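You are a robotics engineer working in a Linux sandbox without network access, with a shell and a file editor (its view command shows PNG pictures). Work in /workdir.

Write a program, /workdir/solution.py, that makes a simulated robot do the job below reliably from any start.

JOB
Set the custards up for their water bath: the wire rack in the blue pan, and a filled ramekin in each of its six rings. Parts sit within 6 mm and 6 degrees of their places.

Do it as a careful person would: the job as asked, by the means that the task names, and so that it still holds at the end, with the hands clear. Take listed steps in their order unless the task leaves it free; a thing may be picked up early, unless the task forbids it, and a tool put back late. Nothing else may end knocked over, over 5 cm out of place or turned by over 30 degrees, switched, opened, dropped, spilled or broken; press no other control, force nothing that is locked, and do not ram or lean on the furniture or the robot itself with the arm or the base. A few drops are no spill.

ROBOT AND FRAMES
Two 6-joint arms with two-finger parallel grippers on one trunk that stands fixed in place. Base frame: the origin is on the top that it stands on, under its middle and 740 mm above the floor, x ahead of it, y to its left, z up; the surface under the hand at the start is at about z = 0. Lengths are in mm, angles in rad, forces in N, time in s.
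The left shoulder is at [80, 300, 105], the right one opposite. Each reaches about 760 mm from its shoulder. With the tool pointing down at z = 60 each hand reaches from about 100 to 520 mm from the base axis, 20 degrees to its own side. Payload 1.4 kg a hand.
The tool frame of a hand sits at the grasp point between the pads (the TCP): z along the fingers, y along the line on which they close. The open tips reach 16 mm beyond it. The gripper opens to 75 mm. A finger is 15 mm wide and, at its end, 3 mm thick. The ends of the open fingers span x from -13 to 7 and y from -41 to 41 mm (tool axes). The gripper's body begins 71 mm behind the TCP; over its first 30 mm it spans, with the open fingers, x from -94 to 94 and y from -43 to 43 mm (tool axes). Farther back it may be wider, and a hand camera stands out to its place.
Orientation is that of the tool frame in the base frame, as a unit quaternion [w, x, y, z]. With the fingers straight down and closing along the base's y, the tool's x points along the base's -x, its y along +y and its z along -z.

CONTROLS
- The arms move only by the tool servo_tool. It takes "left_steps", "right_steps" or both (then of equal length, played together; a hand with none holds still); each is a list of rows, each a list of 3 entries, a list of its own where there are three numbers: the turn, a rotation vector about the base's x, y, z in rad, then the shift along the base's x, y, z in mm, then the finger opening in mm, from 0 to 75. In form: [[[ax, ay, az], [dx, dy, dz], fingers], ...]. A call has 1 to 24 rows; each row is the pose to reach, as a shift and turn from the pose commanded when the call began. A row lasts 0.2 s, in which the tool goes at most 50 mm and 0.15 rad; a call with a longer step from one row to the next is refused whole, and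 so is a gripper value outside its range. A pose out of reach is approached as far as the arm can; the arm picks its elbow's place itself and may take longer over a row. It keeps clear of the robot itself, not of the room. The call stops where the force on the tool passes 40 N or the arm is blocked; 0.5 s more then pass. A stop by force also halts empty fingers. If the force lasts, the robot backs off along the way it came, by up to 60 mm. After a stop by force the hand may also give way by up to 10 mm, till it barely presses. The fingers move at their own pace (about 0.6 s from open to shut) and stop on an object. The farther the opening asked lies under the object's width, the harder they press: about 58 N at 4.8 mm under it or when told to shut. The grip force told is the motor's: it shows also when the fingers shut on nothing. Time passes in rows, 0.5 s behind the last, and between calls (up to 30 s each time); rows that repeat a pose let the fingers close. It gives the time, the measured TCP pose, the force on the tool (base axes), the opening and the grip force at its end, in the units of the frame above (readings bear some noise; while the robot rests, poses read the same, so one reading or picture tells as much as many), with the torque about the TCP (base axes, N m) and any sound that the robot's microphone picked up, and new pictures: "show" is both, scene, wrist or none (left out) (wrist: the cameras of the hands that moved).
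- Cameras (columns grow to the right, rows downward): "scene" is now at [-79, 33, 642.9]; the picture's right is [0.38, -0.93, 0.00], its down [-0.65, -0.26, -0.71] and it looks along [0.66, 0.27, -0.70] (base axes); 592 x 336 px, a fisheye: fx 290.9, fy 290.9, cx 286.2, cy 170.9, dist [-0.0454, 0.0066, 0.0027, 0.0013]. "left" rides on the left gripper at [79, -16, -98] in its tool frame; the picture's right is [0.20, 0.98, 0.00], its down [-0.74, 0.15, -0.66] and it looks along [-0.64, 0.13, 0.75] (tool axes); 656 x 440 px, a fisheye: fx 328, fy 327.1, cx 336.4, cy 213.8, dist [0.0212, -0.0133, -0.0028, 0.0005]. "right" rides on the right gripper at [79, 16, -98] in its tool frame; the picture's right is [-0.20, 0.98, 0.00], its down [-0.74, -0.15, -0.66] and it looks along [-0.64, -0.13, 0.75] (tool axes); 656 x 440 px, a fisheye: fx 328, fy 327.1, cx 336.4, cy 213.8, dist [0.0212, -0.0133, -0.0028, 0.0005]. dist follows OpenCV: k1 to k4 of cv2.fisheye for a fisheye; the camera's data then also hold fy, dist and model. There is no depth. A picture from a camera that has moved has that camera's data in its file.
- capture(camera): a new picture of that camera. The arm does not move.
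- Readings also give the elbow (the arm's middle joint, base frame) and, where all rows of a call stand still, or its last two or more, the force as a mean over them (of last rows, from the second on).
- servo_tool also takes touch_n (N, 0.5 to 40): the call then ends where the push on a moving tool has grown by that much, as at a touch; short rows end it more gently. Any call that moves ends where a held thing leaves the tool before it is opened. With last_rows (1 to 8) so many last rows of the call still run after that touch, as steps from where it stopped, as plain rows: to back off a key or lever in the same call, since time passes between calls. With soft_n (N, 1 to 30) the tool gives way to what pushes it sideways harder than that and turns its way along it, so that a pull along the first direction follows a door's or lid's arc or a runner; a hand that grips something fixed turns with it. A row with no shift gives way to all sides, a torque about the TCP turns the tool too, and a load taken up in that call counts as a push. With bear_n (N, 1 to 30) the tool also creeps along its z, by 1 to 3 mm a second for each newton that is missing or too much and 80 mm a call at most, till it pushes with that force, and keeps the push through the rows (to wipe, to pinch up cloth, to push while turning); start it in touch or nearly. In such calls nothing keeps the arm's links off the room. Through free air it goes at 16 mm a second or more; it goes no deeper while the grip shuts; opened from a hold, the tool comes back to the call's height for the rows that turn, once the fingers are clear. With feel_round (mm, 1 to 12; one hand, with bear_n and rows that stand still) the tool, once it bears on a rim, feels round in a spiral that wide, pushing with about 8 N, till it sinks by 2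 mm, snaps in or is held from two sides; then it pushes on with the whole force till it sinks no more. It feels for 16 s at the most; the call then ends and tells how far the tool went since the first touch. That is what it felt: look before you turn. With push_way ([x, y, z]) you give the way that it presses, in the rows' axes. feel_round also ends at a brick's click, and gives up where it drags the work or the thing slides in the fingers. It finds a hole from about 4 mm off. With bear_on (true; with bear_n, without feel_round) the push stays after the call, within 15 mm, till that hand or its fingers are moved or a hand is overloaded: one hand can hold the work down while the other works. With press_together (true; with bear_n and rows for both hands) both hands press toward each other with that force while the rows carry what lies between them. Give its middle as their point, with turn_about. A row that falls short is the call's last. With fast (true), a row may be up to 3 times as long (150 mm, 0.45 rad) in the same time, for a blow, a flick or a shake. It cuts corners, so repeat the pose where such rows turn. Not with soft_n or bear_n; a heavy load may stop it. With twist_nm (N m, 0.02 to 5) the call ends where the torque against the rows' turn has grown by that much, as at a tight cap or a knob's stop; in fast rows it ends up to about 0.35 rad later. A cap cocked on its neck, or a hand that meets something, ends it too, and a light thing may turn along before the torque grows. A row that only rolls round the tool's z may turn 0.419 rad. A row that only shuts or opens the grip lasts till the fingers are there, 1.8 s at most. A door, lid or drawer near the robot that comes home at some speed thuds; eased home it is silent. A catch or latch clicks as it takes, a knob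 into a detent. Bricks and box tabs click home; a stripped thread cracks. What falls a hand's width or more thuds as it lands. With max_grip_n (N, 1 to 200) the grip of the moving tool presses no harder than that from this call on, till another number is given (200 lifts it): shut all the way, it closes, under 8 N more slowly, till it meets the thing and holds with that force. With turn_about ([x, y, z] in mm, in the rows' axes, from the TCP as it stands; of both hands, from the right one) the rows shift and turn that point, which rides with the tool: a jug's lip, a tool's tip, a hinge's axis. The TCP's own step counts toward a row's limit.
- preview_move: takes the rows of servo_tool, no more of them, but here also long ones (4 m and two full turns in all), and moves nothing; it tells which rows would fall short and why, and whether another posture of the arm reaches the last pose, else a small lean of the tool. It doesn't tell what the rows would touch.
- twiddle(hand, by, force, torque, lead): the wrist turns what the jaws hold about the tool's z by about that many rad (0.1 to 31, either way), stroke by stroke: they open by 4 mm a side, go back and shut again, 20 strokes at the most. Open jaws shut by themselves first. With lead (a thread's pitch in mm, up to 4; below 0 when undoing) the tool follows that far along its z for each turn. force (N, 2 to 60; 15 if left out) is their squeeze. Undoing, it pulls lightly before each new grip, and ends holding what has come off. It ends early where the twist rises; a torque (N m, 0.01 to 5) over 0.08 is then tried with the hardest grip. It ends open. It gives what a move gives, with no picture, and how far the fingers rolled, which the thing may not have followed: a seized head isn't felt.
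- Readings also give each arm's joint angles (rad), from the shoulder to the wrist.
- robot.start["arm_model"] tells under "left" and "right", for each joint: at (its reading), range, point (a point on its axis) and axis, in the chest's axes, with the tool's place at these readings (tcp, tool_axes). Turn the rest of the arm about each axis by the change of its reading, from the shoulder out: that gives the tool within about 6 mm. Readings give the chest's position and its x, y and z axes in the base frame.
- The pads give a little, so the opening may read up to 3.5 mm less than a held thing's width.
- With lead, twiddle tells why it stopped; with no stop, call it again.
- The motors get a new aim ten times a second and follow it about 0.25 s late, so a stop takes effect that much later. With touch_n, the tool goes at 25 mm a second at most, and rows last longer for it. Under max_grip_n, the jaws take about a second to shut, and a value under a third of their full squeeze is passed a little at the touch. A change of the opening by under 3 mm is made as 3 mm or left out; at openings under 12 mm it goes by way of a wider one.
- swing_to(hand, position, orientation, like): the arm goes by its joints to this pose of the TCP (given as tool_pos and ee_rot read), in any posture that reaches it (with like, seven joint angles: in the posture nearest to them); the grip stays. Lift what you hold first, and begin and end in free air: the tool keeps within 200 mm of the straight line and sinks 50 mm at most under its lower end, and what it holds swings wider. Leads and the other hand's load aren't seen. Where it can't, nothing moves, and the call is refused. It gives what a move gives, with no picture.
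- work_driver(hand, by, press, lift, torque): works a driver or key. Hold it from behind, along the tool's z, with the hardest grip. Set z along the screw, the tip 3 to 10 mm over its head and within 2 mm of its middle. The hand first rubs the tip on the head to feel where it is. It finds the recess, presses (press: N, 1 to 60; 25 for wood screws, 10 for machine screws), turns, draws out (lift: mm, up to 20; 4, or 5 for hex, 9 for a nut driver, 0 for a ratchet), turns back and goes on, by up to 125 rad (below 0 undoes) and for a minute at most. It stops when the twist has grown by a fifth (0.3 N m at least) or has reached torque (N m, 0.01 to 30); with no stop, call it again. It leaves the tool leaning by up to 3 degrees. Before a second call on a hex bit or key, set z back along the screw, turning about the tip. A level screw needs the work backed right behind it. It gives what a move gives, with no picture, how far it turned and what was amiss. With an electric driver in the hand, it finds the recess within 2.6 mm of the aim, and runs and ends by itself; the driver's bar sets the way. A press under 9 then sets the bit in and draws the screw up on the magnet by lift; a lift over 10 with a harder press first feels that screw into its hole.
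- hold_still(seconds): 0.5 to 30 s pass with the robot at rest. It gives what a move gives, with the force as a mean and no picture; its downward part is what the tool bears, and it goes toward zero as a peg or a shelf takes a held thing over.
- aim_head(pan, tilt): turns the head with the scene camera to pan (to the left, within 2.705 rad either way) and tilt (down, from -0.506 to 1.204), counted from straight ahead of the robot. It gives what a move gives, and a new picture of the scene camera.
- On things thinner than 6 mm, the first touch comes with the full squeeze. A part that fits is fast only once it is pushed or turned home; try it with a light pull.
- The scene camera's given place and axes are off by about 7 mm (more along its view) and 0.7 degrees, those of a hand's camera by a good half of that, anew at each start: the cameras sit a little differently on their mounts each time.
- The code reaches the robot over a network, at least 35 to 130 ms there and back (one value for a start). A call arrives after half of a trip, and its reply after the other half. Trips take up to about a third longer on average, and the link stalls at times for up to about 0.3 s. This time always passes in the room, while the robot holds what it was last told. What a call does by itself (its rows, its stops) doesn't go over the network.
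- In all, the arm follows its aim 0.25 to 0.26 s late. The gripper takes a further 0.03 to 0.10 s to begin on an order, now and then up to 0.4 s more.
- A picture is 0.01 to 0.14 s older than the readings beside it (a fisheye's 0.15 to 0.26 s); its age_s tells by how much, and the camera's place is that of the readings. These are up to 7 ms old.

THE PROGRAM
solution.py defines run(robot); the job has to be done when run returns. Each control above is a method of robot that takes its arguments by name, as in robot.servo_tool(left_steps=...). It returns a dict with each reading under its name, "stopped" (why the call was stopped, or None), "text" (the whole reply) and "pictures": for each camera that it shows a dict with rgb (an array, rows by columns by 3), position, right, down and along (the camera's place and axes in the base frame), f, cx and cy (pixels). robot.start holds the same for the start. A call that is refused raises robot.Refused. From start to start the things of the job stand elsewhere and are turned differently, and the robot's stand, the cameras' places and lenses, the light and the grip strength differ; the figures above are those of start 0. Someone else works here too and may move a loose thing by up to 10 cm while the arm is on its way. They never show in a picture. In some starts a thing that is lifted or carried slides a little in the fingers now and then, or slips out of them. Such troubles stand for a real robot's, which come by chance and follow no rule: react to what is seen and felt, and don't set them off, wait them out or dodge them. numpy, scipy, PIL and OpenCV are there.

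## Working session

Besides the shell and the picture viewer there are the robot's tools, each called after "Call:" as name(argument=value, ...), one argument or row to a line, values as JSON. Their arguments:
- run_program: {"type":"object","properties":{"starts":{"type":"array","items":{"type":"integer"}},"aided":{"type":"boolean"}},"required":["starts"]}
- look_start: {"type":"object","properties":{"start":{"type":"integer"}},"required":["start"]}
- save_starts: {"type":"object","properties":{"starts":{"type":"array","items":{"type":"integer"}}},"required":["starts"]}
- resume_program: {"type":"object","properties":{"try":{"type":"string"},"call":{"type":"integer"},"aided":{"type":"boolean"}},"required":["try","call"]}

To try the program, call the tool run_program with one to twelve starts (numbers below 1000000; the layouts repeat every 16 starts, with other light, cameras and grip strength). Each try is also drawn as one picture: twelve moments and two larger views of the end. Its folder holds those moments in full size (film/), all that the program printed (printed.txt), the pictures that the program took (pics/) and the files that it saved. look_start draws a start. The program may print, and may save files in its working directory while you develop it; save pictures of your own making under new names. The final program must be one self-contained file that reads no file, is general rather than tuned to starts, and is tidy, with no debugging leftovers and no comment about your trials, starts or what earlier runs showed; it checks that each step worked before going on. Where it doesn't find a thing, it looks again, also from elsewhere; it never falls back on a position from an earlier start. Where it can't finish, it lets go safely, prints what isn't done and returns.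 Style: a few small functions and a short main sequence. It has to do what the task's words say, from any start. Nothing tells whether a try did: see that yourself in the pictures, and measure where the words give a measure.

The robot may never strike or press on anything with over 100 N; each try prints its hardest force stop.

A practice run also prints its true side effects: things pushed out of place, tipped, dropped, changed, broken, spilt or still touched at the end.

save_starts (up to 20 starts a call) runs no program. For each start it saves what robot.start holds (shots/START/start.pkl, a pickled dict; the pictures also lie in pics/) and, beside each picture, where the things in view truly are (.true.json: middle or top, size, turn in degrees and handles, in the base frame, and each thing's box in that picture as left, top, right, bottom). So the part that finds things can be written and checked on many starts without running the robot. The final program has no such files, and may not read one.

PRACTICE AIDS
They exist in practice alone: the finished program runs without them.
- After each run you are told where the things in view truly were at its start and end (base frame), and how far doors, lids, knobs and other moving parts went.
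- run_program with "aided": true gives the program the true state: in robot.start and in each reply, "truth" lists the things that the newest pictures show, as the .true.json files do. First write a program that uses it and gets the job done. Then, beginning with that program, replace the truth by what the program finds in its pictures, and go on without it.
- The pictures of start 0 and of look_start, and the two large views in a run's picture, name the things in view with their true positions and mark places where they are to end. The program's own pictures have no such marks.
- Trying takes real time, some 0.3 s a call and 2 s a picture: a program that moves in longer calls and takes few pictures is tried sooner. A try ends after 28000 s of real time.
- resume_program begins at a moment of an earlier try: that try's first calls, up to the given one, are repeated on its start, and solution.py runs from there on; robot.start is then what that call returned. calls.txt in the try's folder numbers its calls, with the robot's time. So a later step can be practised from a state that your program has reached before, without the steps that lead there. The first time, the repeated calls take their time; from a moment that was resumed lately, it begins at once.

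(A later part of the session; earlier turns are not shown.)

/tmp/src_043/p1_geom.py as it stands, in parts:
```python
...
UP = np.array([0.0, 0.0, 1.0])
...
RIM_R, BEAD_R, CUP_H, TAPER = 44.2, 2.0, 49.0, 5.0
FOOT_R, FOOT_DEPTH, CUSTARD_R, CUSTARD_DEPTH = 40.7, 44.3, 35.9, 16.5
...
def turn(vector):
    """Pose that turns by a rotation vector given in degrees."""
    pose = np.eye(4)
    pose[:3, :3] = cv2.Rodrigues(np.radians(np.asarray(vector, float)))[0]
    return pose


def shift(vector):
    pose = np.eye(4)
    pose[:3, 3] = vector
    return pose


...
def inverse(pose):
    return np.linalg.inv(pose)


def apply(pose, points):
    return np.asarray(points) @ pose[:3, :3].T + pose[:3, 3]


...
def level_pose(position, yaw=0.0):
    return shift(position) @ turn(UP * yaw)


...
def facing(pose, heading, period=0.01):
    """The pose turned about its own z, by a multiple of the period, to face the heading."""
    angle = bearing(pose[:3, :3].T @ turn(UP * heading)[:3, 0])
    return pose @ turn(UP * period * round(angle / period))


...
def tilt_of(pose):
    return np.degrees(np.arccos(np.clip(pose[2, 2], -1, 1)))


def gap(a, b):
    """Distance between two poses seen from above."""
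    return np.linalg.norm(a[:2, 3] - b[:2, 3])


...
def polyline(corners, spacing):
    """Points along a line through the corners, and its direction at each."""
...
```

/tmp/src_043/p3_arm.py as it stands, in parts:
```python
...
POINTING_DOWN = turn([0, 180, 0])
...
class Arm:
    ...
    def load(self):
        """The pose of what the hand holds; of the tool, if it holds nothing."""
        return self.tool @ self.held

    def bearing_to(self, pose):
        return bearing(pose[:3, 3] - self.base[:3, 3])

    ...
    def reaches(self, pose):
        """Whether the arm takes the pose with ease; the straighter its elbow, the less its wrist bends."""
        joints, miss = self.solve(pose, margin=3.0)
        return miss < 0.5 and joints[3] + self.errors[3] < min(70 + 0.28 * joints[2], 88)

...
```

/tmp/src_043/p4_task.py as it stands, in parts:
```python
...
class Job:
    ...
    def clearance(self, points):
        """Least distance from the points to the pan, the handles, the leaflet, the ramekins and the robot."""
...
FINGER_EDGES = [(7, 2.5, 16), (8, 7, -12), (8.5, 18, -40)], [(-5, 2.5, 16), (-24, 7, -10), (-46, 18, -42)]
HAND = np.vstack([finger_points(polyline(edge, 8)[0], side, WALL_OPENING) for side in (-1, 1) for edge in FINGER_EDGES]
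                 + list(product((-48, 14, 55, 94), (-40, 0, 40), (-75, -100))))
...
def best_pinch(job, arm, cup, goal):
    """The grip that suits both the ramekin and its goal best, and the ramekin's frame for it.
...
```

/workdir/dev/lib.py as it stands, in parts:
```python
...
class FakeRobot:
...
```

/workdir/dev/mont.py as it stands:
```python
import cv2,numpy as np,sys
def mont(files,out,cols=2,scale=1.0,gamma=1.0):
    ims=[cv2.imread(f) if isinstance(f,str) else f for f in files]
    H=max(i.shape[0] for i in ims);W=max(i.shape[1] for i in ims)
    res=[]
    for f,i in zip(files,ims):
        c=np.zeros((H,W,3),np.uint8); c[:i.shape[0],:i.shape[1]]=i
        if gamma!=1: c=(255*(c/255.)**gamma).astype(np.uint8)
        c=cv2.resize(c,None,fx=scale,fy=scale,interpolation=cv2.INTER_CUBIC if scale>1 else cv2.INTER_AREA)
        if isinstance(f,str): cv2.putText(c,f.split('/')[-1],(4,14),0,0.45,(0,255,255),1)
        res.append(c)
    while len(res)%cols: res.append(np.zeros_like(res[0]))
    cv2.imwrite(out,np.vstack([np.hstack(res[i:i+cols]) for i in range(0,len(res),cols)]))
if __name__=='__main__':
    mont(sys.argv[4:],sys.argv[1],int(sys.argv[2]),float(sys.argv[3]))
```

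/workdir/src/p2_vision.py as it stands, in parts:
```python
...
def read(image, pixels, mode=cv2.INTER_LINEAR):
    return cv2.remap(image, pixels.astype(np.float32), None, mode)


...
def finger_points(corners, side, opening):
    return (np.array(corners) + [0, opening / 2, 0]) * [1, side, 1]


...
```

Call:
resume_program(
  try="043_start120",
  call=234,
  aided=true,
)

```text
start 120: the program ran to its end; ended at 377 s after 7 calls; force stops 0; side effects: none; picture: runs/044_start120/film.png
truly, at the start (base frame, mm): enamel pan middle [372.0, 227.0, 25.0], turned -89.0 degrees; wire rack middle [383.0, 575.0, 47.0], turned -1.0 degrees; filled ramekin middle [155.0, -192.0, 31.0], turned -168.0 degrees; filled ramekin middle [408.0, -235.0, 31.0], turned 175.0 degrees; filled ramekin middle [534.0, -227.0, 29.0], turned -128.0 degrees; filled ramekin middle [219.0, -52.0, 34.0], turned -21.0 degrees; filled ramekin middle [338.0, -52.0, 34.0], turned 2.0 degrees; filled ramekin middle [544.0, -68.0, 24.0], turned -13.0 degrees; bath leaflet middle [609.0, 232.0, 133.0], turned -88.0 degrees; ramekin board middle [338.0, -111.0, 5.0], turned -90.0 degrees
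truly, at the end (base frame, mm): enamel pan middle [372.0, 227.0, 25.0], turned -89.0 degrees; wire rack middle [371.0, 227.0, 51.0], turned -89.0 degrees; filled ramekin middle [155.0, -192.0, 31.0], turned -168.0 degrees; filled ramekin middle [408.0, -236.0, 31.0], turned 175.0 degrees; filled ramekin middle [534.0, -227.0, 29.0], turned -128.0 degrees; filled ramekin middle [425.0, 335.0, 37.0], turned 51.0 degrees; filled ramekin middle [425.0, 227.0, 37.0], turned 68.0 degrees; filled ramekin middle [544.0, -68.0, 24.0], turned -13.0 degrees; ramekin board middle [338.0, -111.0, 5.0], turned -90.0 degrees; bath leaflet middle [609.0, 232.0, 133.0], turned -88.0 degrees
88.0, 88.0, 49.0], 'yaw': 175.0, 'tilt': 11, 'foot_top_z': [-2.0, 64.0]}, {'name': 'filled ramekin', 'centre': [534.0, -227.0, 29.0], 'size': [88.0, 88.0, 49.0], 'yaw': -128.0, 'tilt': 8, 'foot_top_z': [-2.0, 61.0]}, {'name': 'filled ramekin', 'centre': [425.0, 335.0, 37.0], 'size': [88.0, 88.0, 49.0], 'yaw': 51.0, 'tilt': 0, 'foot_top_z': [13.0, 62.0]}, {'name': 'filled ramekin', 'centre': [425.0, 227.0, 37.0], 'size': [88.0, 88.0, 49.0], 'yaw': 68.0, 'tilt': 0, 'foot_top_z': [13.0, 62.0]}, {'name': 'filled ramekin', 'centre': [544.0, -68.0, 24.0], 'size': [88.0, 88.0, 49.0], 'yaw': -13.0, 'tilt': 0, 'foot_top_z': [0.0, 49.0]}, {'name': 'ramekin board', 'centre': [338.0, -111.0, 5.0], 'size': [210.0, 325.0, 10.0], 'yaw': -90.0, 'tilt': 0, 'foot_top_z': [0.0, 10.0]}, {'name': 'bath leaflet', 'centre': [609.0, 232.0, 133.0], 'size': [420.0, 193.0, 265.0], 'yaw': -88.0, 'tilt': 0, 'foot_top_z': [0.0, 265.0]}]}
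28 17 (168, -159, 93) {'stopped': None, 'text': 'every row is in reach', 'every row is in reach': '', 'truth': [{'name': 'enamel pan', 'centre': [372.0, 227.0, 25.0], 'size': [336.0, 226.0, 50.0], 'yaw': -89.0, 'tilt': 0, 'foot_top_z': [0.0, 50.0]}, {'name': 'wire rack', 'centre': [371.0, 227.0, 51.0], 'size': [325.0, 210.0, 94.0], 'yaw': -89.0, 'tilt': 0, 'foot_top_z': [4.0, 99.0], 'handles': [[369.0, 383.0, 92.0], [373.0, 71.0, 92.0]]}, {'name': 'filled ramekin', 'centre': [155.0, -192.0, 31.0], 'size': [88.0, 88.0, 49.0], 'yaw': -168.0, 'tilt': 11, 'foot_top_z': [-3.0, 64.0]}, {'name': 'filled ramekin', 'centre': [408.0, -236.0, 31.0], 'size': [88.0, 88.0, 49.0], 'yaw': 175.0, 'tilt': 11, 'foot_top_z': [-2.0, 64.0]}, {'name': 'filled ramekin', 'centre': [534.0, -227.0, 29.0], 'size': [88.0, 88.0, 49.0], 'yaw': -128.0, 'tilt': 8, 'foot_top_z': [-2.0, 61.0]}, {'name': 'filled ramekin', 'centre': [425.0, 335.0, 37.0], 'size': [88.0, 88.0, 49.0], 'yaw': 51.0, 'tilt': 0, 'foot_top_z': [13.0, 62.0]}, {'name': 'filled ramekin', 'centre': [425.0, 227.0, 37.0], 'size': [88.0, 88.0, 49.0], 'yaw': 68.0, 'tilt': 0, 'foot_top_z': [13.0, 62.0]}, {'name': 'filled ramekin', 'centre': [544.0, -68.0, 24.0], 'size': [88.0, 88.0, 49.0], 'yaw': -13.0, 'tilt': 0, 'foot_top_z': [0.0, 49.0]}, {'name': 'ramekin board', 'centre': [338.0, -111.0, 5.0], 'size': [210.0, 325.0, 10.0], 'yaw': -90.0, 'tilt': 0, 'foot_top_z': [0.0, 10.0]}, {'name': 'bath leaflet', 'centre': [609.0, 232.0, 133.0], 'size': [420.0, 193.0, 265.0], 'yaw': -88.0, 'tilt': 0, 'foot_top_z': [0.0, 265.0]}]}
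```

```bash
cd /workdir; sed "s/'truth'.*//" runs/044_start120/printed.txt | cut -c1-700; python3 - <<'E'
import pickle,numpy as np
s=pickle.load(open('/workdir/shots/2/start.pkl','rb'))
print(s['arm_model']['right'])
E
```

```text
time_s: 375.1
left_tool_pos: [245.0, 493.3, 151.3]
left_ee_rot: [0.138, -0.383, 0.912, 0.043]
left_contact_force: [1.3, 0.3, 0.6]
left_torque: [0.0, 0.01, 0.06]
left_grip_width: 21.6
left_grasp_force: 0.0
left_joint angles: [-0.826, -0.112, 0.0, 1.817, 1.148, 1.536, -0.024]
left_elbow: [53.9, 293.1, 367.1]
right_tool_pos: [222.4, -257.7, 146.9]
right_ee_rot: [0.142, -0.621, 0.757, 0.143]
right_contact_force: [-1.8, 1.6, -2.4]
right_torque: [0.0, -0.04, -0.03]
right_grip_width: 28.4
right_grasp_force: 0.0
right_joint angles: [0.098, -0.426, 0.0, 2.056, 1.428, 1.171, -1.258]
right_elbow: [-29.0, -309.0, 345.1]
right joints allow a turn about the tool's z of: [3.491, -0.698]
chest position: [0.1, -0.3, 105.1]
chest axes: [[1.0, 0.0, 0.0], [0.0, 1.0, 0.0], [0.0, 0.0, 1.0]]
head pan, tilt: [0.002, 0.901]
28 17 (128, -159, 93) {'stopped': None, 'text': 'every row is in reach', 'every row is in reach': '', 
43 17 (120, -163, 93) {'stopped': None, 'text': "right hand would fall short: row 1 (row 1: the arm would meet the robot's body; short by 54.0 mm and 0.227 rad; another posture of the arm reaches the last pose)", 'right hand would fall short': "row 1 (row 1: the arm would meet the robot's body; short by 54.0 mm and 0.227 rad; another posture of the arm reaches the last pose)", 
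58 17 (113, -172, 93) {'stopped': None, 'text': "right hand would fall short: row 1 (row 1: the arm would meet the robot's body; short by 49.0 mm and 0.122 rad; another posture of the arm reaches the last pose)", 'right hand would fall short': "row 1 (row 1: the arm would meet the robot's body; short by 49.0 mm and 0.122 rad; another posture of the arm reaches the last pose)", 
28 25 (128, -159, 93) {'stopped': None, 'text': "right hand would fall short: row 1 (row 1: the arm would meet the robot's body; short by 70.0 mm and 0.419 rad; another posture of the arm reaches the last pose)", 'right hand would fall short': "row 1 (row 1: the arm would meet the robot's body; short by 70.0 mm and 0.419 rad; another posture of the arm reaches the last pose)", 
28 17 (148, -159, 93) {'stopped': None, 'text': 'every row is in reach', 'every row is in reach': '', 
28 17 (168, -159, 93) {'stopped': None, 'text': 'every row is in reach', 'every row is in reach': '', 
{'at': [0.00768, 0.45221, 0.0, 1.28491, 1.42157, 1.56591, -0.00646], 'range': [[-2.58309, 3.01942], [-1.53589, 2.05949], [0.0, 0.0], [0.03491, 3.05433], [-1.53589, 1.53589], [0.03491, 3.10669], [-2.05949, 2.05949]], 'point': [[60.0, -300.0, -40.9], [80.0, -299.8, 0.0], [80.0, -299.8, 0.0], [195.4, -298.9, 237.5], [446.9, -297.0, 256.1], [485.1, -296.8, 181.4], [445.0, -296.9, 146.8]], 'axis': [[0.0, 0.0, 1.0], [-0.0076, 1.0, 0.0], [0.0, 0.0, 0.0], [-0.0076, 1.0, 0.0], [-0.0076, 1.0, 0.0], [-0.9998, -0.0076, 0.0172], [-0.0172, 0.0048, -0.9998]], 'slides': [False, False, False, False, False, False, False], 'tcp': [398.8, -296.9, 16.6], 'tool_axes': [[-0.9998, -0.0142, 0.0171], [-0.0141, 0.9999, 0.0051], [-0.0172, 0.0048, -0.9998]]}
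```

```bash
cd /workdir; cat dev/t57.py; cat dev/t58.py; cat dev/t56.py; cat dev/lib.py; cat dev/ed.py
```

```text
exec(open('/workdir/dev/lib.py').read())
import time
def note(*a): pass
job=Job(FakeRobot(3)); job.pan=level_pose([372,227,0],-90); job.rack=shift(UP*3.5)@job.pan
def righting(job,arm,cup,leans):
    options=[]
    for spin, side, lean in product(range(0, 360, 15), (-1, 1), leans):
        pose, grip = cup @ turn(UP * spin), wall_pinch(side, lean)
        slant=tilt_of(pose @ grip @ POINTING_DOWN)
        if slant>55: continue
        hand = np.vstack([apply(pose @ shift(UP * up) @ grip, HAND) for up in (0, 30)])
        if min(job.clearance(hand), hand[:, 2].min() - 10) > 5: options.append((slant+abs(lean)/2,spin,side,lean))
    for c,spin,side,lean in sorted(options):
        pose, grip = cup @ turn(UP * spin), wall_pinch(side, lean)
        if all(arm.reaches(p@grip) for p in (pose,pose@shift(UP*40),shift(UP*80)@pose)): return lean
for leans in [(-45,-30,30,45),(-60,-45,-30,30,45,60)]:
  print(leans)
  for tilt,x,y,z in [(82,207,181,40),(82,219,249,40),(82,167,142,40),(82,284,20,40),(82,217,-60,50),(82,350,-150,50),(82,500,-150,50),(82,317,227,53),(46,222,147,44)]:
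    row=[];t=time.time()
    for d in range(0,360,30):
        cup=shift([x,y,z])@turn(UP*d)@turn([0,tilt,0])@shift(UP*24.5)
        row.append('%4s/%-4s'%tuple(righting(job,a,cup,leans) or '.' for a in (job.left,job.right)))
    print(tilt,x,y,' '.join(row),round(time.time()-t))
exec(open('/workdir/dev/lib.py').read())
import time
def note(*a): pass
ims=[]; n=0
for run in ['035_start115','035_start116','040_start117','039_start115']+[f'043_start{s}' for s in (120,122,123,125,126,127,128,129,131)]:
    done=[]
    for i in range(n_views(run)):
        th,t=load_truth(run,i)
        if t['camera']=='scene' or tag_of(run,i)!='cups': continue
        for x in th:
            if 'filled' in x['name'] and 25<x['tilt']<120:
                v,_=load_view(run,i); c=np.array(x['centre'])
                if np.linalg.norm(v.eye-c)>300 or any(np.linalg.norm(v.eye-e)<25 for e in done) or len(done)>3: continue
                u=v.pixels(c)
                if not(60<u[0]<600 and 40<u[1]<300) or not v.clear[int(u[1]),int(u[0])]: continue
                done.append(v.eye); t0=time.time()
                f=tipped_ramekin(v,around_guess(shift([c[0]+9,c[1]-8,45]),15))
                print(n,run,i,t['camera'],c,x['tilt'],'|',round(f.match,2),int(f.count),apply(f.pose,-UP*24.5)-c,round(tilt_of(f.pose)),round(bearing(f.pose[:3,2])),round(time.time()-t0,1))
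                im=np.pad(overlay(v,[(tipped_outline,f.pose)]),((120,120),(120,120),(0,0))); u=u.astype(int); im=im[u[1]:u[1]+240,u[0]:u[0]+240].copy(); cv2.putText(im,str(n),(4,16),0,.6,(0,255,255),2); ims.append(im); n+=1
mont(ims,'pics/a.png',8,1)
exec(open('/workdir/dev/lib.py').read())
import time
def note(*a): pass
def tipped_outline(eye):
    bead, along = circle(RIM_R - BEAD_R, -UP * BEAD_R, 72)
    across = BEAD_R * unit(np.cross(along, eye - bead))
    front = ((eye - bead) * (np.cross(along, UP) - UP * np.radians(TAPER))).sum(axis=1)
    foot = circle(FOOT_R, -UP * FOOT_DEPTH, 72)
    parts = ramekin_outline(eye)[:2] if eye[2] > 0 else []
    side = 1 if eye[2] > 0 else -1
    parts += [part((bead + side * across, along), china_probe, keep=side * front < 0),
              part(foot, china_probe, keep=(front > 0) == (eye[2] > -FOOT_DEPTH))]
    for k in np.flatnonzero((front > 0) != np.roll(front > 0, 1)):
        points, way = polyline([bead[k] * [1.02, 1.02, 3], foot[0][k]], 3.5)
        parts.append(Part(points, way, points * [1, 1, 0] / RIM_R, china_probe, 0.0))
    return parts
def tipped_at(middle):
    return [middle @ turn(tilt * axis) @ shift(UP * CUP_H / 2) for tilt in (45, 82) for axis in circle(1, 0, 12)[0]]
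CHINA = RAMEKIN._replace(shade=lambda v: v.bright, shape=lambda x, y: np.hypot(x, y) - 38, level=0, size=60)
cases=[]
for run in sorted(glob.glob('runs/035*')+glob.glob('runs/043*')):
    run=os.path.basename(run); seen=set()
    for i in range(n_views(run)):
        th,t=load_truth(run,i)
        if t['camera']=='scene' and tag_of(run,i)=='cups':
            tips=[x for x in th if 'filled' in x['name'] and 25<x['tilt']<120]
            key=tuple(tuple(x['centre']) for x in tips)
            if tips and key not in seen: seen.add(key); cases.append((run,i,tips))
pickle.dump(cases,open('/tmp/cases.pkl','wb'))
if __name__=='__main__':
  ims=[]
  for run,i,tips in cases:
    v,known=load_view(run,i); t=time.time()
    cand=candidates(v,CHINA,np.array([300.,100,45]),330,20)
    for x in tips:
        d=[np.linalg.norm(c[:2,3]-x['centre'][:2]) for c in cand]; k=int(np.argmin(d))
        f=best_fit(v,tipped_outline,tipped_at(cand[k]),LOOSE)
        print(run,i,x['centre'],x['tilt'],'cand',k,cand[k][:2,3]-x['centre'][:2],'fit',round(f.match,2),int(f.count),apply(f.pose,-UP*24.5)-x['centre'],round(tilt_of(f.pose)),'known',[round(tilt_of(P)) for P in known if np.linalg.norm(P[:2,3]-x['centre'][:2])<60])
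        u=v.pixels(np.array(x['centre'])).astype(int)*3; im=overlay(v,[(tipped_outline,f.pose)],3,False); im=np.pad(im,((150,150),(150,150),(0,0)))
        ims.append(im[u[1]:u[1]+300,u[0]:u[0]+300])
  mont(ims,'pics/a.png',6,1)
import sys,pickle,json,glob
sys.path.insert(0,'/workdir/dev')
for f in sorted(glob.glob('/workdir/src/p*.py')): exec(compile(open(f).read(),f,'exec'))
from mont import mont
np.set_printoptions(suppress=True,linewidth=200,precision=2)
def read_pose(st,h):
    q=st[h+'_ee_rot']; P=shift(st[h+'_tool_pos']); P[:3,:3]=Rotation.from_quat([*q[1:],q[0]]).as_matrix(); return P
def overlay(view,items,sc=1,mask=True):
    im=(255*(view.rgb[:,:,::-1]/255)**.75).astype(np.uint8)
    if mask: im[view.clear==0]//=2
    im=cv2.resize(im,None,fx=sc,fy=sc,interpolation=cv2.INTER_CUBIC)
    for outline,pose,*col in items:
        for p in outline(apply(inverse(pose),view.eye)):
            for u in (view.pixels(apply(pose,p.points))+.5)*sc-.5: cv2.circle(im,(int(round(u[0])),int(round(u[1]))),1,col[0] if col else (0,255,0) if p.probe is not custard_probe else (255,0,0),-1)
    return im
def truth0(s):
    th={}
    for c in ['scene','left','right']:
        for t in json.load(open(f'/workdir/shots/{s}/pics/000_{c}.true.json'))['things']: th[(t['name'],tuple(t['centre']))]=t
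    return list(th.values())

def note(*a): print(*[round(float(x),2) if isinstance(x,(float,np.floating)) else x for x in a])
def snap(*a): pass
def p6(P): return np.r_[P[:3,3],np.degrees(P[:2,2]),bearing(P[:3,0])]
def load_view(run,i):
    tag,rgb,pose,focal,centre,lens,clear,poses=pickle.load(open(f'/workdir/runs/{run}/v{i:03d}.pkl','rb'))
    v=View(dict(rgb=cv2.imdecode(rgb,1),f=focal[0],fy=focal[1],cx=centre[0],cy=centre[1],dist=lens[:4][::-1]),pose); v.clear=cv2.imdecode(clear,0); return v,poses
import os
def tag_of(run,i): return pickle.load(open(f'/workdir/runs/{run}/v{i:03d}.pkl','rb'))[0]
def n_views(run): return len(glob.glob(f'/workdir/runs/{run}/v*.pkl'))
def load_truth(run,i):
    t=pickle.load(open(f'/workdir/runs/{run}/t{i:03d}.pkl','rb'))
    things=t['truth']
    if isinstance(things,dict): things=things.get('things',things)
    return things,t
def true_pose(t):
    c=np.array(t['centre'],float)
    dz={'enamel pan':-25,'wire rack':-47.3,'filled ramekin':24.5}[t['name']]
    return level_pose(c+UP*dz,t['yaw'])
class FakeRobot:
    def __init__(self,s): self.start=pickle.load(open(f'/workdir/shots/{s%16}/start.pkl','rb'))
def arm_at(run,i,side):
    s=int(run.split('start')[1]); arm=Arm(FakeRobot(s),side); th,t=load_truth(run,i)
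    tool,held,mount,width,joints,errors=t['arms'][side]
    arm.held,arm.mount,arm.errors=held,mount,errors; arm.reading=dict(arm.reading)
    j=np.zeros(7); j[JOINTS]=np.radians(joints); arm.reading[side+'_joint angles']=j; arm.reading[side+'_grip_width']=width
    return arm
class Ed:
    def __init__(self,f): self.f='/workdir/src/'+f; self.s=open(self.f).read()
    def swap(self,start,end,new):
        a=self.s.index(start); b=self.s.index(end,a); self.s=self.s[:a]+new+self.s[b:]; return self
    def rep(self,a,b):
        assert self.s.count(a)==1,(a,self.s.count(a)); self.s=self.s.replace(a,b); return self
    def __enter__(self): return self
    def __exit__(self,t,*a):
        if t is None: open(self.f,'w').write(self.s)
```

```bash
cd /workdir; python3 dev/drops.py 043 | cut -c1-200; cat dev/drops.py
```

```text
== 043_start120
   drop [533. -70. 100.] rel pan [ 161. -297.] -> [([529.0, -68.0, 30.0], 9)] 
   drop [ 290. -100.  101.] rel pan [ -82. -327.] -> [([285.0, -103.0, 34.0], 0)] 
   drop [177. -26. 116.] rel pan [-195. -253.] -> [([176.0, -23.0, 34.0], 0)] 
   NAT  [180. -24. 140.] rel pan [-192. -250.] -> [([90.0, -24.0, 24.0], 0)] 
   drop [169.  87. 121.] rel pan [-203. -140.] -> [([154.0, 89.0, 24.0], 0)] 
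   drop [244. 143. 134.] rel pan [-128.  -84.] -> [([220.0, 147.0, 44.0], 46)]   <<<<<<<<
== 043_start121
   drop [198.  83. 164.] rel pan [-188. -152.] -> [([193.0, 88.0, 24.0], 0)] 
   drop [328. 303. 160.] rel pan [-58.  68.] -> [([326.0, 303.0, 58.0], 0)] 
   drop [330. -31. 131.] rel pan [ -56. -266.] -> [([325.0, -28.0, 34.0], 0)] 
   drop [382. -76. 101.] rel pan [  -4. -310.] -> [([380.0, -72.0, 34.0], 0)] 
   drop [452. 131. 121.] rel pan [  66. -104.] -> [([448.0, 132.0, 37.0], 0)] 
== 043_start122
   drop [283. 222. 161.] rel pan [-90. -22.] -> [([317.0, 246.0, 53.0], 82)]   <<<<<<<<
   drop [223. -57. 158.] rel pan [-150. -301.] -> [([228.0, -61.0, 34.0], 0)] 
   drop [189.  75. 136.] rel pan [-184. -169.] -> [([188.0, 74.0, 24.0], 0)] 
   drop [211. -81. 136.] rel pan [-162. -325.] -> [([206.0, -82.0, 83.0], 0)] 
== 043_start123
   NAT  [157.  97. 135.] rel pan [-181.  -69.] -> [([110.0, 78.0, 24.0], 0)] 
   drop [207.  98. 157.] rel pan [-131.  -68.] -> [([167.0, 142.0, 40.0], 82)]   <<<<<<<<
   drop [191.  76. 156.] rel pan [-147.  -90.] -> [([185.0, 185.0, 40.0], 82), ([166.0, 64.0, 24.0], 0)]   <<<<<<<<
   drop [161. -73. 134.] rel pan [-177. -239.] -> [([162.0, -77.0, 34.0], 0)] 
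   drop [233. -18. 158.] rel pan [-105. -184.] -> [([217.0, -60.0, 50.0], 82)]   <<<<<<<<
   NAT  [ 316. -206.  105.] rel pan [ -22. -372.] -> [([316.0, -218.0, 34.0], 0)] 
== 043_start124
   drop [216. -64. 130.] rel pan [-158. -274.] -> [([215.0, -65.0, 34.0], 0)] 
   drop [253. 138. 162.] rel pan [-121.  -70.] -> [([129.0, 135.0, 24.0], 180)]   <<<<<<<<
   drop [210. -77. 133.] rel pan [-164. -286.] -> [([210.0, -74.0, 34.0], 0)] 
   drop [ 299. -142.  134.] rel pan [ -75. -352.] -> [([296.0, -137.0, 34.0], 0)] 
   drop [286. 257. 157.] rel pan [-88.  48.] -> [] 
== 043_start125
   drop [254. 159. 162.] rel pan [-114.  -71.] -> [([203.0, 160.0, 40.0], 82)]   <<<<<<<<
   drop [ 172. -151.  135.] rel pan [-196. -381.] -> [([165.0, -154.0, 24.0], 0)] 
   drop [187.  70. 133.] rel pan [-181. -160.] -> [([219.0, 249.0, 40.0], 82), ([207.0, 78.0, 24.0], 0)]   <<<<<<<<
   drop [171.  46. 136.] rel pan [-197. -184.] -> [([182.0, 49.0, 24.0], 0)] 
== 043_start126
   drop [174.  -9. 103.] rel pan [-202. -252.] -> [([175.0, 8.0, 24.0], 0)] 
   drop [426. 247. 132.] rel pan [50.  4.] -> [([429.0, 245.0, 37.0], 0)] 
   drop [179. -23.  95.] rel pan [-197. -266.] -> [([178.0, -27.0, 24.0], 0)] 
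   drop [251. 200. 160.] rel pan [-125.  -43.] -> [([207.0, 181.0, 40.0], 82)]   <<<<<<<<
   drop [283. 202. 133.] rel pan [-93. -41.] -> [([322.0, 240.0, 37.0], 0)] 
== 043_start127
   drop [287.  60. 162.] rel pan [ -90. -188.] -> [([284.0, 33.0, 40.0], 82)]   <<<<<<<<
   drop [211. -74. 132.] rel pan [-166. -322.] -> [([213.0, -75.0, 34.0], 0)] 
   drop [156.  56. 102.] rel pan [-221. -192.] -> [([157.0, 58.0, 24.0], 0)] 
   drop [293. -96. 134.] rel pan [ -84. -344.] -> [([290.0, -94.0, 34.0], 0)] 
   drop [396. 150. 157.] rel pan [ 19. -98.] -> [([427.0, 137.0, 37.0], 0)] 
== 043_start128
   drop [185. -58. 127.] rel pan [-210. -274.] -> [([181.0, -56.0, 30.0], 10)] 
   drop [ 259. -138.  132.] rel pan [-136. -354.] -> [([259.0, -138.0, 34.0], 0)] 
   drop [209.  81. 161.] rel pan [-186. -135.] -> [([220.0, 75.0, 24.0], 0)] 
   drop [254. 156. 134.] rel pan [-141.  -60.] -> [([240.0, 156.0, 43.0], 46)]   <<<<<<<<
== 043_start129
   drop [241. 152. 162.] rel pan [-135.  -70.] -> [([223.0, 144.0, 43.0], 46)]   <<<<<<<<
   drop [353. -32. 130.] rel pan [ -23. -253.] -> [([362.0, -42.0, 34.0], 0)] 
   drop [333. 238. 158.] rel pan [-43.  17.] -> [([325.0, 225.0, 51.0], 30)] 
   drop [330. 150. 158.] rel pan [-46. -71.] -> [([332.0, 149.0, 58.0], 0)] 
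   drop [187. -70.  98.] rel pan [-189. -291.] -> [] 
== 043_start130
   drop [315. 164. 160.] rel pan [-54. -76.] -> [([313.0, 162.0, 58.0], 0)] 
   drop [407. 247. 131.] rel pan [38.  7.] -> [([425.0, 243.0, 37.0], 0)] 
   drop [ 168. -213.  162.] rel pan [-201. -453.] -> [([174.0, -214.0, 24.0], 0)] 
   drop [ 248. -112.  150.] rel pan [-121. -352.] -> [([248.0, -113.0, 34.0], 0)] 
   drop [194.  75. 162.] rel pan [-174. -165.] -> [([202.0, 76.0, 24.0], 0)] 
== 043_start131
   drop [248. 127. 161.] rel pan [-122.  -90.] -> [([208.0, 110.0, 40.0], 82)]   <<<<<<<<
   NAT  [159.  29.  71.] rel pan [-211. -188.] -> [([157.0, 32.0, 24.0], 0)] 
   drop [227.  95. 159.] rel pan [-143. -122.] -> [([174.0, 106.0, 24.0], 0), ([221.0, 233.0, 40.0], 82)]   <<<<<<<<
   NAT  [ 334. -244.  123.] rel pan [ -36. -461.] -> [([333.0, -257.0, 24.0], 0)] 
   drop [169.   2. 132.] rel pan [-201. -215.] -> [([146.0, 6.0, 24.0], 0)] 
   drop [303. 290. 159.] rel pan [-67.  73.] -> [([318.0, 324.0, 37.0], 0)] 
   drop [211. -85. 135.] rel pan [-160. -302.] -> [([212.0, -79.0, 34.0], 0)] 
exec(open('/workdir/dev/lib.py').read())
import re
np.set_printoptions(precision=0)
for run in sorted(sum([glob.glob(f'/workdir/runs/{a}*') for a in sys.argv[1:]],[])):
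    run=os.path.basename(run); L=open(f'runs/{run}/log.txt').read().split('\n'); print('==',run)
    T=lambda i: load_truth(run,i)
    for k,l in enumerate(L):
        nat='left the tool' in l and l.startswith('SETB')
        if l.startswith('DROP') or nat:
            at=re.search(r'\[(.*?)\]',L[k-1] if nat else l)[1].split()[:3]
            prev=[int(x.split()[1]) for x in L[:k] if x.startswith('  snap')][-1]
            nxt=[int(x.split()[1]) for x in L[k:] if x.startswith('  snap')]
            th,_=T(prev)
            heads=[i for i in range(prev,-1,-1) if T(i)[1]['camera']=='scene']; before=[x for x in T(heads[0])[0] if 'filled' in x['name']]
            pan=[x for x in T(heads[0])[0] if 'pan' in x['name']][0]['centre']
            after=None
            for i in nxt:
                if T(i)[1]['camera']=='scene': after=[x for x in T(i)[0] if 'filled' in x['name']]; break
            p=np.array(at,float)
            new=[(x['centre'],x['tilt']) for x in after or [] if all(np.linalg.norm(np.subtract(x['centre'],y['centre']))>4 for y in before)]
            print('  ','NAT ' if nat else 'drop',p,'rel pan',p[:2]-pan[:2],'->',new, '  <<<<<<<<' if any(t>45 for c,t in new) else '')
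```

```bash
cd /workdir; cp -r src /tmp/src_044; cat > dev/t59.py <<'E'
exec(open('/workdir/dev/lib.py').read())
import time
def note(*a): pass
job=Job(FakeRobot(3)); job.pan=level_pose([372,227,0],-90); job.rack=shift(UP*3.5)@job.pan
spot=shift([170,10,49])
print('wall pinch')
for tilt,x,y,z,ds in [(46,222,147,44,(150,180,210)),(46,222,250,44,(150,180,210)),(46,222,330,44,(180,)),(46,350,22,44,(-60,-90,-120)),(46,300,22,44,(-90,)),(46,440,22,44,(-90,)),(35,320,227,51,range(0,360,45)),(52,320,227,55,range(0,360,45)),(52,425,227,55,range(0,360,45)),(66,320,120,55,range(0,360,45))]:
    row=[];t=time.time()
    for d in ds:
        cup=shift([x,y,z])@turn(UP*d)@turn([0,tilt,0])@shift(UP*24.5)
        r=[]
        for a in (job.left,job.right):
            try:
                g,p=best_pinch(job,a,cup,spot); h=apply(p@g,HAND); r.append('%d,%d,%d'%(tilt_of(p@g@POINTING_DOWN),job.clearance(h),h[:,2].min()))
            except Trouble: r.append('.')
        row.append('%d:%s/%s'%(d,*r))
    print(tilt,x,y,'  '.join(row),round(time.time()-t))
E
OMP_NUM_THREADS=1 python3 dev/t59.py
```

```text
wall pinch
46 222 147 150:53,13,46/43,26,75  180:58,14,-1/53,24,43  210:44,21,75/58,14,14 1
46 222 250 150:55,10,32/52,14,70  180:56,14,29/65,23,26  210:36,12,73/75,12,-8 3
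46 222 330 180:54,-10,50/77,-12,3 2
46 350 22 -60:./52,58,14  -90:33,17,72/57,59,2  -120:41,19,75/58,60,4 3
46 300 22 -90:29,19,71/57,58,0 1
46 440 22 -90:30,17,70/62,41,-9 1
35 320 227 0:16,41,54/.  45:29,20,45/.  90:43,13,31/.  135:47,14,35/51,23,66  180:45,33,64/69,11,12  225:37,43,78/77,6,-13  270:28,53,82/61,8,0  315:14,63,75/41,14,33 10
52 320 227 0:10,60,64/.  45:37,62,84/.  90:49,44,86/.  135:57,32,50/.  180:61,28,32/66,13,52  225:51,41,84/93,-1,-32  270:46,49,87/88,9,-44  315:26,63,80/82,11,-44 12
52 425 227 0:./.  45:42,42,85/.  90:49,48,86/.  135:57,19,55/.  180:58,11,44/96,25,-35  225:52,33,83/98,24,-60  270:47,45,87/98,15,-40  315:24,17,45/85,7,-1 13
66 320 120 0:./.  45:59,27,17/.  90:64,35,72/.  135:74,28,23/63,34,84  180:67,29,48/82,18,-5  225:62,23,86/80,-1,-42  270:58,8,85/89,14,-14  315:./68,7,68 12
```

```bash
cd /workdir; cat > dev/t60.py <<'E'
exec(open('/workdir/dev/lib.py').read())
import time
def note(*a): pass
job=Job(FakeRobot(3)); job.pan=level_pose([372,227,0],-90); job.rack=shift(UP*3.5)@job.pan
spot=shift([170,10,49])
def hand_points(o): return np.vstack([finger_points(polyline(edge, 8)[0], side, o) for side in (-1, 1) for edge in FINGER_EDGES]+ list(product((-48, 14, 55, 94), (-40, 0, 40), (-75, -100))))
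def across(side,cant): return shift(UP * -CUP_H / 2) @ turn([0,cant-90,0]) @ turn(UP*side*90) @ shift([12,0,-14])
def cross(arm,cup,cants):
    why='.'
    options = [(cup @ turn(UP * spin), across(side,cant),cant) for spin, side,cant in product(range(0, 360, 10), (-1, 1),cants)]
    for pose, grip,cant in sorted(options, key=lambda o: -o[0][2, 0]+abs(o[2])/50):
        stops = pose @ grip @ shift([0,0,-60]), pose @ grip
        hand = np.vstack([apply(stop, hand_points(75)) for stop in stops])
        if pose[2, 0] > 0.7:
            if job.clearance(hand) > 3:
                why='r'
                if all(map(arm.reaches, stops)): return '%d,%d'%(tilt_of(pose@grip@POINTING_DOWN),cant)
    return why
for cants in [(0,),(0,-10,10)]:
  for tilt,x,y,z in [(82,207,181,40),(82,219,249,40),(82,167,142,40),(82,284,20,40),(82,217,-60,50),(82,350,-150,50),(82,500,-150,50),(82,317,227,53),(82,425,227,53),(60,317,227,55)]:
    row=[];t=time.time()
    for d in range(0,360,30):
        cup=shift([x,y,z])@turn(UP*d)@turn([0,tilt,0])@shift(UP*24.5)
        a=min(job.left,job.right,key=lambda a: gap(cup,a.base))
        row.append('%7s'%cross(a,cup,cants))
    print(tilt,x,y,a.side[0],' '.join(row),round(time.time()-t))
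edge = shift([-FOOT_R, 0, -CUP_H])
for a in (job.left,job.right):
  for x,y in [(170,10),(140,85),(155,40),(140,-50),(260,-50),(200,130)]:
    spot=shift([x,y,49])
    for side in (-1,1):
        ok=[]
        for swivel in (0, 30, -30, 60, -60, 90, -90):
            hand = facing(spot, a.bearing_to(spot) + 180 + swivel) @ edge @ turn([0, -40, 0]) @ inverse(edge) @ across(side,0)
            if all(a.reaches(p) for p in (hand,shift(UP*120)@hand,hand@shift([0,0,-70]))): ok.append((swivel,int(job.clearance(apply(hand,HAND)))))
        print(a.side,x,y,side,ok)
E
OMP_NUM_THREADS=1 python3 dev/t60.py
```

```text
82 207 181 l     7,0    12,0     7,0     7,0     7,0     7,0       .     7,0     7,0    12,0     7,0     7,0 0
82 219 249 l       .       .    12,0    12,0     7,0       .       .       .       .       r    21,0       . 0
82 167 142 l    12,0     7,0     7,0     7,0     7,0     7,0     7,0     7,0    12,0     7,0     7,0     7,0 0
82 284 20 l     7,0       r       .       .       .    12,0    12,0       r       .       .       .     7,0 0
82 217 -60 r     7,0     7,0     7,0     7,0     7,0     7,0     7,0     7,0     7,0     7,0     7,0     7,0 0
82 350 -150 r     7,0     7,0     7,0     7,0     7,0     7,0     7,0       r    12,0     7,0     7,0     7,0 0
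82 500 -150 r     7,0     7,0    12,0    12,0    21,0    21,0       r       r    30,0    21,0    12,0    12,0 1
82 317 227 l     7,0     7,0     7,0     7,0     7,0     7,0     7,0     7,0     7,0     7,0     7,0     7,0 0
82 425 227 l     7,0     7,0     7,0    12,0    12,0    21,0       r    12,0    12,0     7,0     7,0     7,0 0
60 317 227 l    30,0    30,0    30,0    31,0    41,0       r       r    41,0    31,0    30,0    30,0    30,0 0
82 207 181 l     7,0    12,0     7,0     7,0     7,0     7,0   1,-10     7,0     7,0    12,0     7,0     7,0 0
82 219 249 l   34,10       r    12,0    12,0     7,0  29,-10       .       .       r       r    21,0   20,10 1
82 167 142 l    12,0     7,0     7,0     7,0     7,0     7,0     7,0     7,0    12,0     7,0     7,0     7,0 0
82 284 20 l     7,0   18,10       r   26,10       r    12,0    12,0       r       r       .  39,-10     7,0 1
82 217 -60 r     7,0     7,0     7,0     7,0     7,0     7,0     7,0     7,0     7,0     7,0     7,0     7,0 0
82 350 -150 r     7,0     7,0     7,0     7,0     7,0     7,0     7,0   1,-10    12,0     7,0     7,0     7,0 0
82 500 -150 r     7,0     7,0    12,0    12,0    21,0    21,0  10,-10  19,-10    30,0    21,0    12,0    12,0 1
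82 317 227 l     7,0     7,0     7,0     7,0     7,0     7,0     7,0     7,0     7,0     7,0     7,0     7,0 0
82 425 227 l     7,0     7,0     7,0    12,0    12,0    21,0   1,-10    12,0    12,0     7,0     7,0     7,0 0
60 317 227 l    30,0    30,0    30,0    31,0    41,0       r       r    41,0    31,0    30,0    30,0    30,0 1
left 170 10 -1 [(0, 21), (30, 17), (60, 8)]
left 170 10 1 [(0, -12), (-30, 11), (-60, 21)]
left 140 85 -1 [(0, 38), (30, 41), (60, 9)]
left 140 85 1 [(0, 2), (-30, 41), (-60, 26)]
left 155 40 -1 [(0, 23), (30, 24), (60, -4)]
left 155 40 1 [(0, -16), (-30, 22), (-60, 27)]
left 140 -50 -1 [(0, 19), (30, -15), (60, -6)]
left 140 -50 1 [(0, -49), (-30, -26), (-60, 19)]
left 260 -50 -1 [(0, 18), (30, 21), (60, 52)]
left 260 -50 1 [(0, 26), (-30, 35), (-60, 21)]
left 200 130 -1 [(0, 18), (30, 16), (60, 17)]
left 200 130 1 [(0, 32), (-30, 28), (-60, 12)]
right 170 10 -1 [(0, -19), (30, 3), (60, 46)]
right 170 10 1 [(0, 50), (-30, 12), (-60, 12)]
right 140 85 -1 [(0, -42), (30, -16), (60, 12)]
right 140 85 1 [(0, 17), (-30, 0), (-60, 2)]
right 155 40 -1 [(0, -36), (30, -13), (60, 32)]
right 155 40 1 [(0, 32), (-30, -2), (-60, 6)]
right 140 -50 -1 [(0, -22), (30, 27), (60, 40)]
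right 140 -50 1 [(0, 44), (-30, 25), (-60, -12)]
right 260 -50 -1 [(0, 63), (30, 68), (60, 74)]
right 260 -50 1 [(0, 80), (-30, 73), (-60, 58)]
right 200 130 -1 [(0, 32), (30, 16), (60, 8)]
right 200 130 1 [(0, 21), (-30, 16), (-60, 17)]
```

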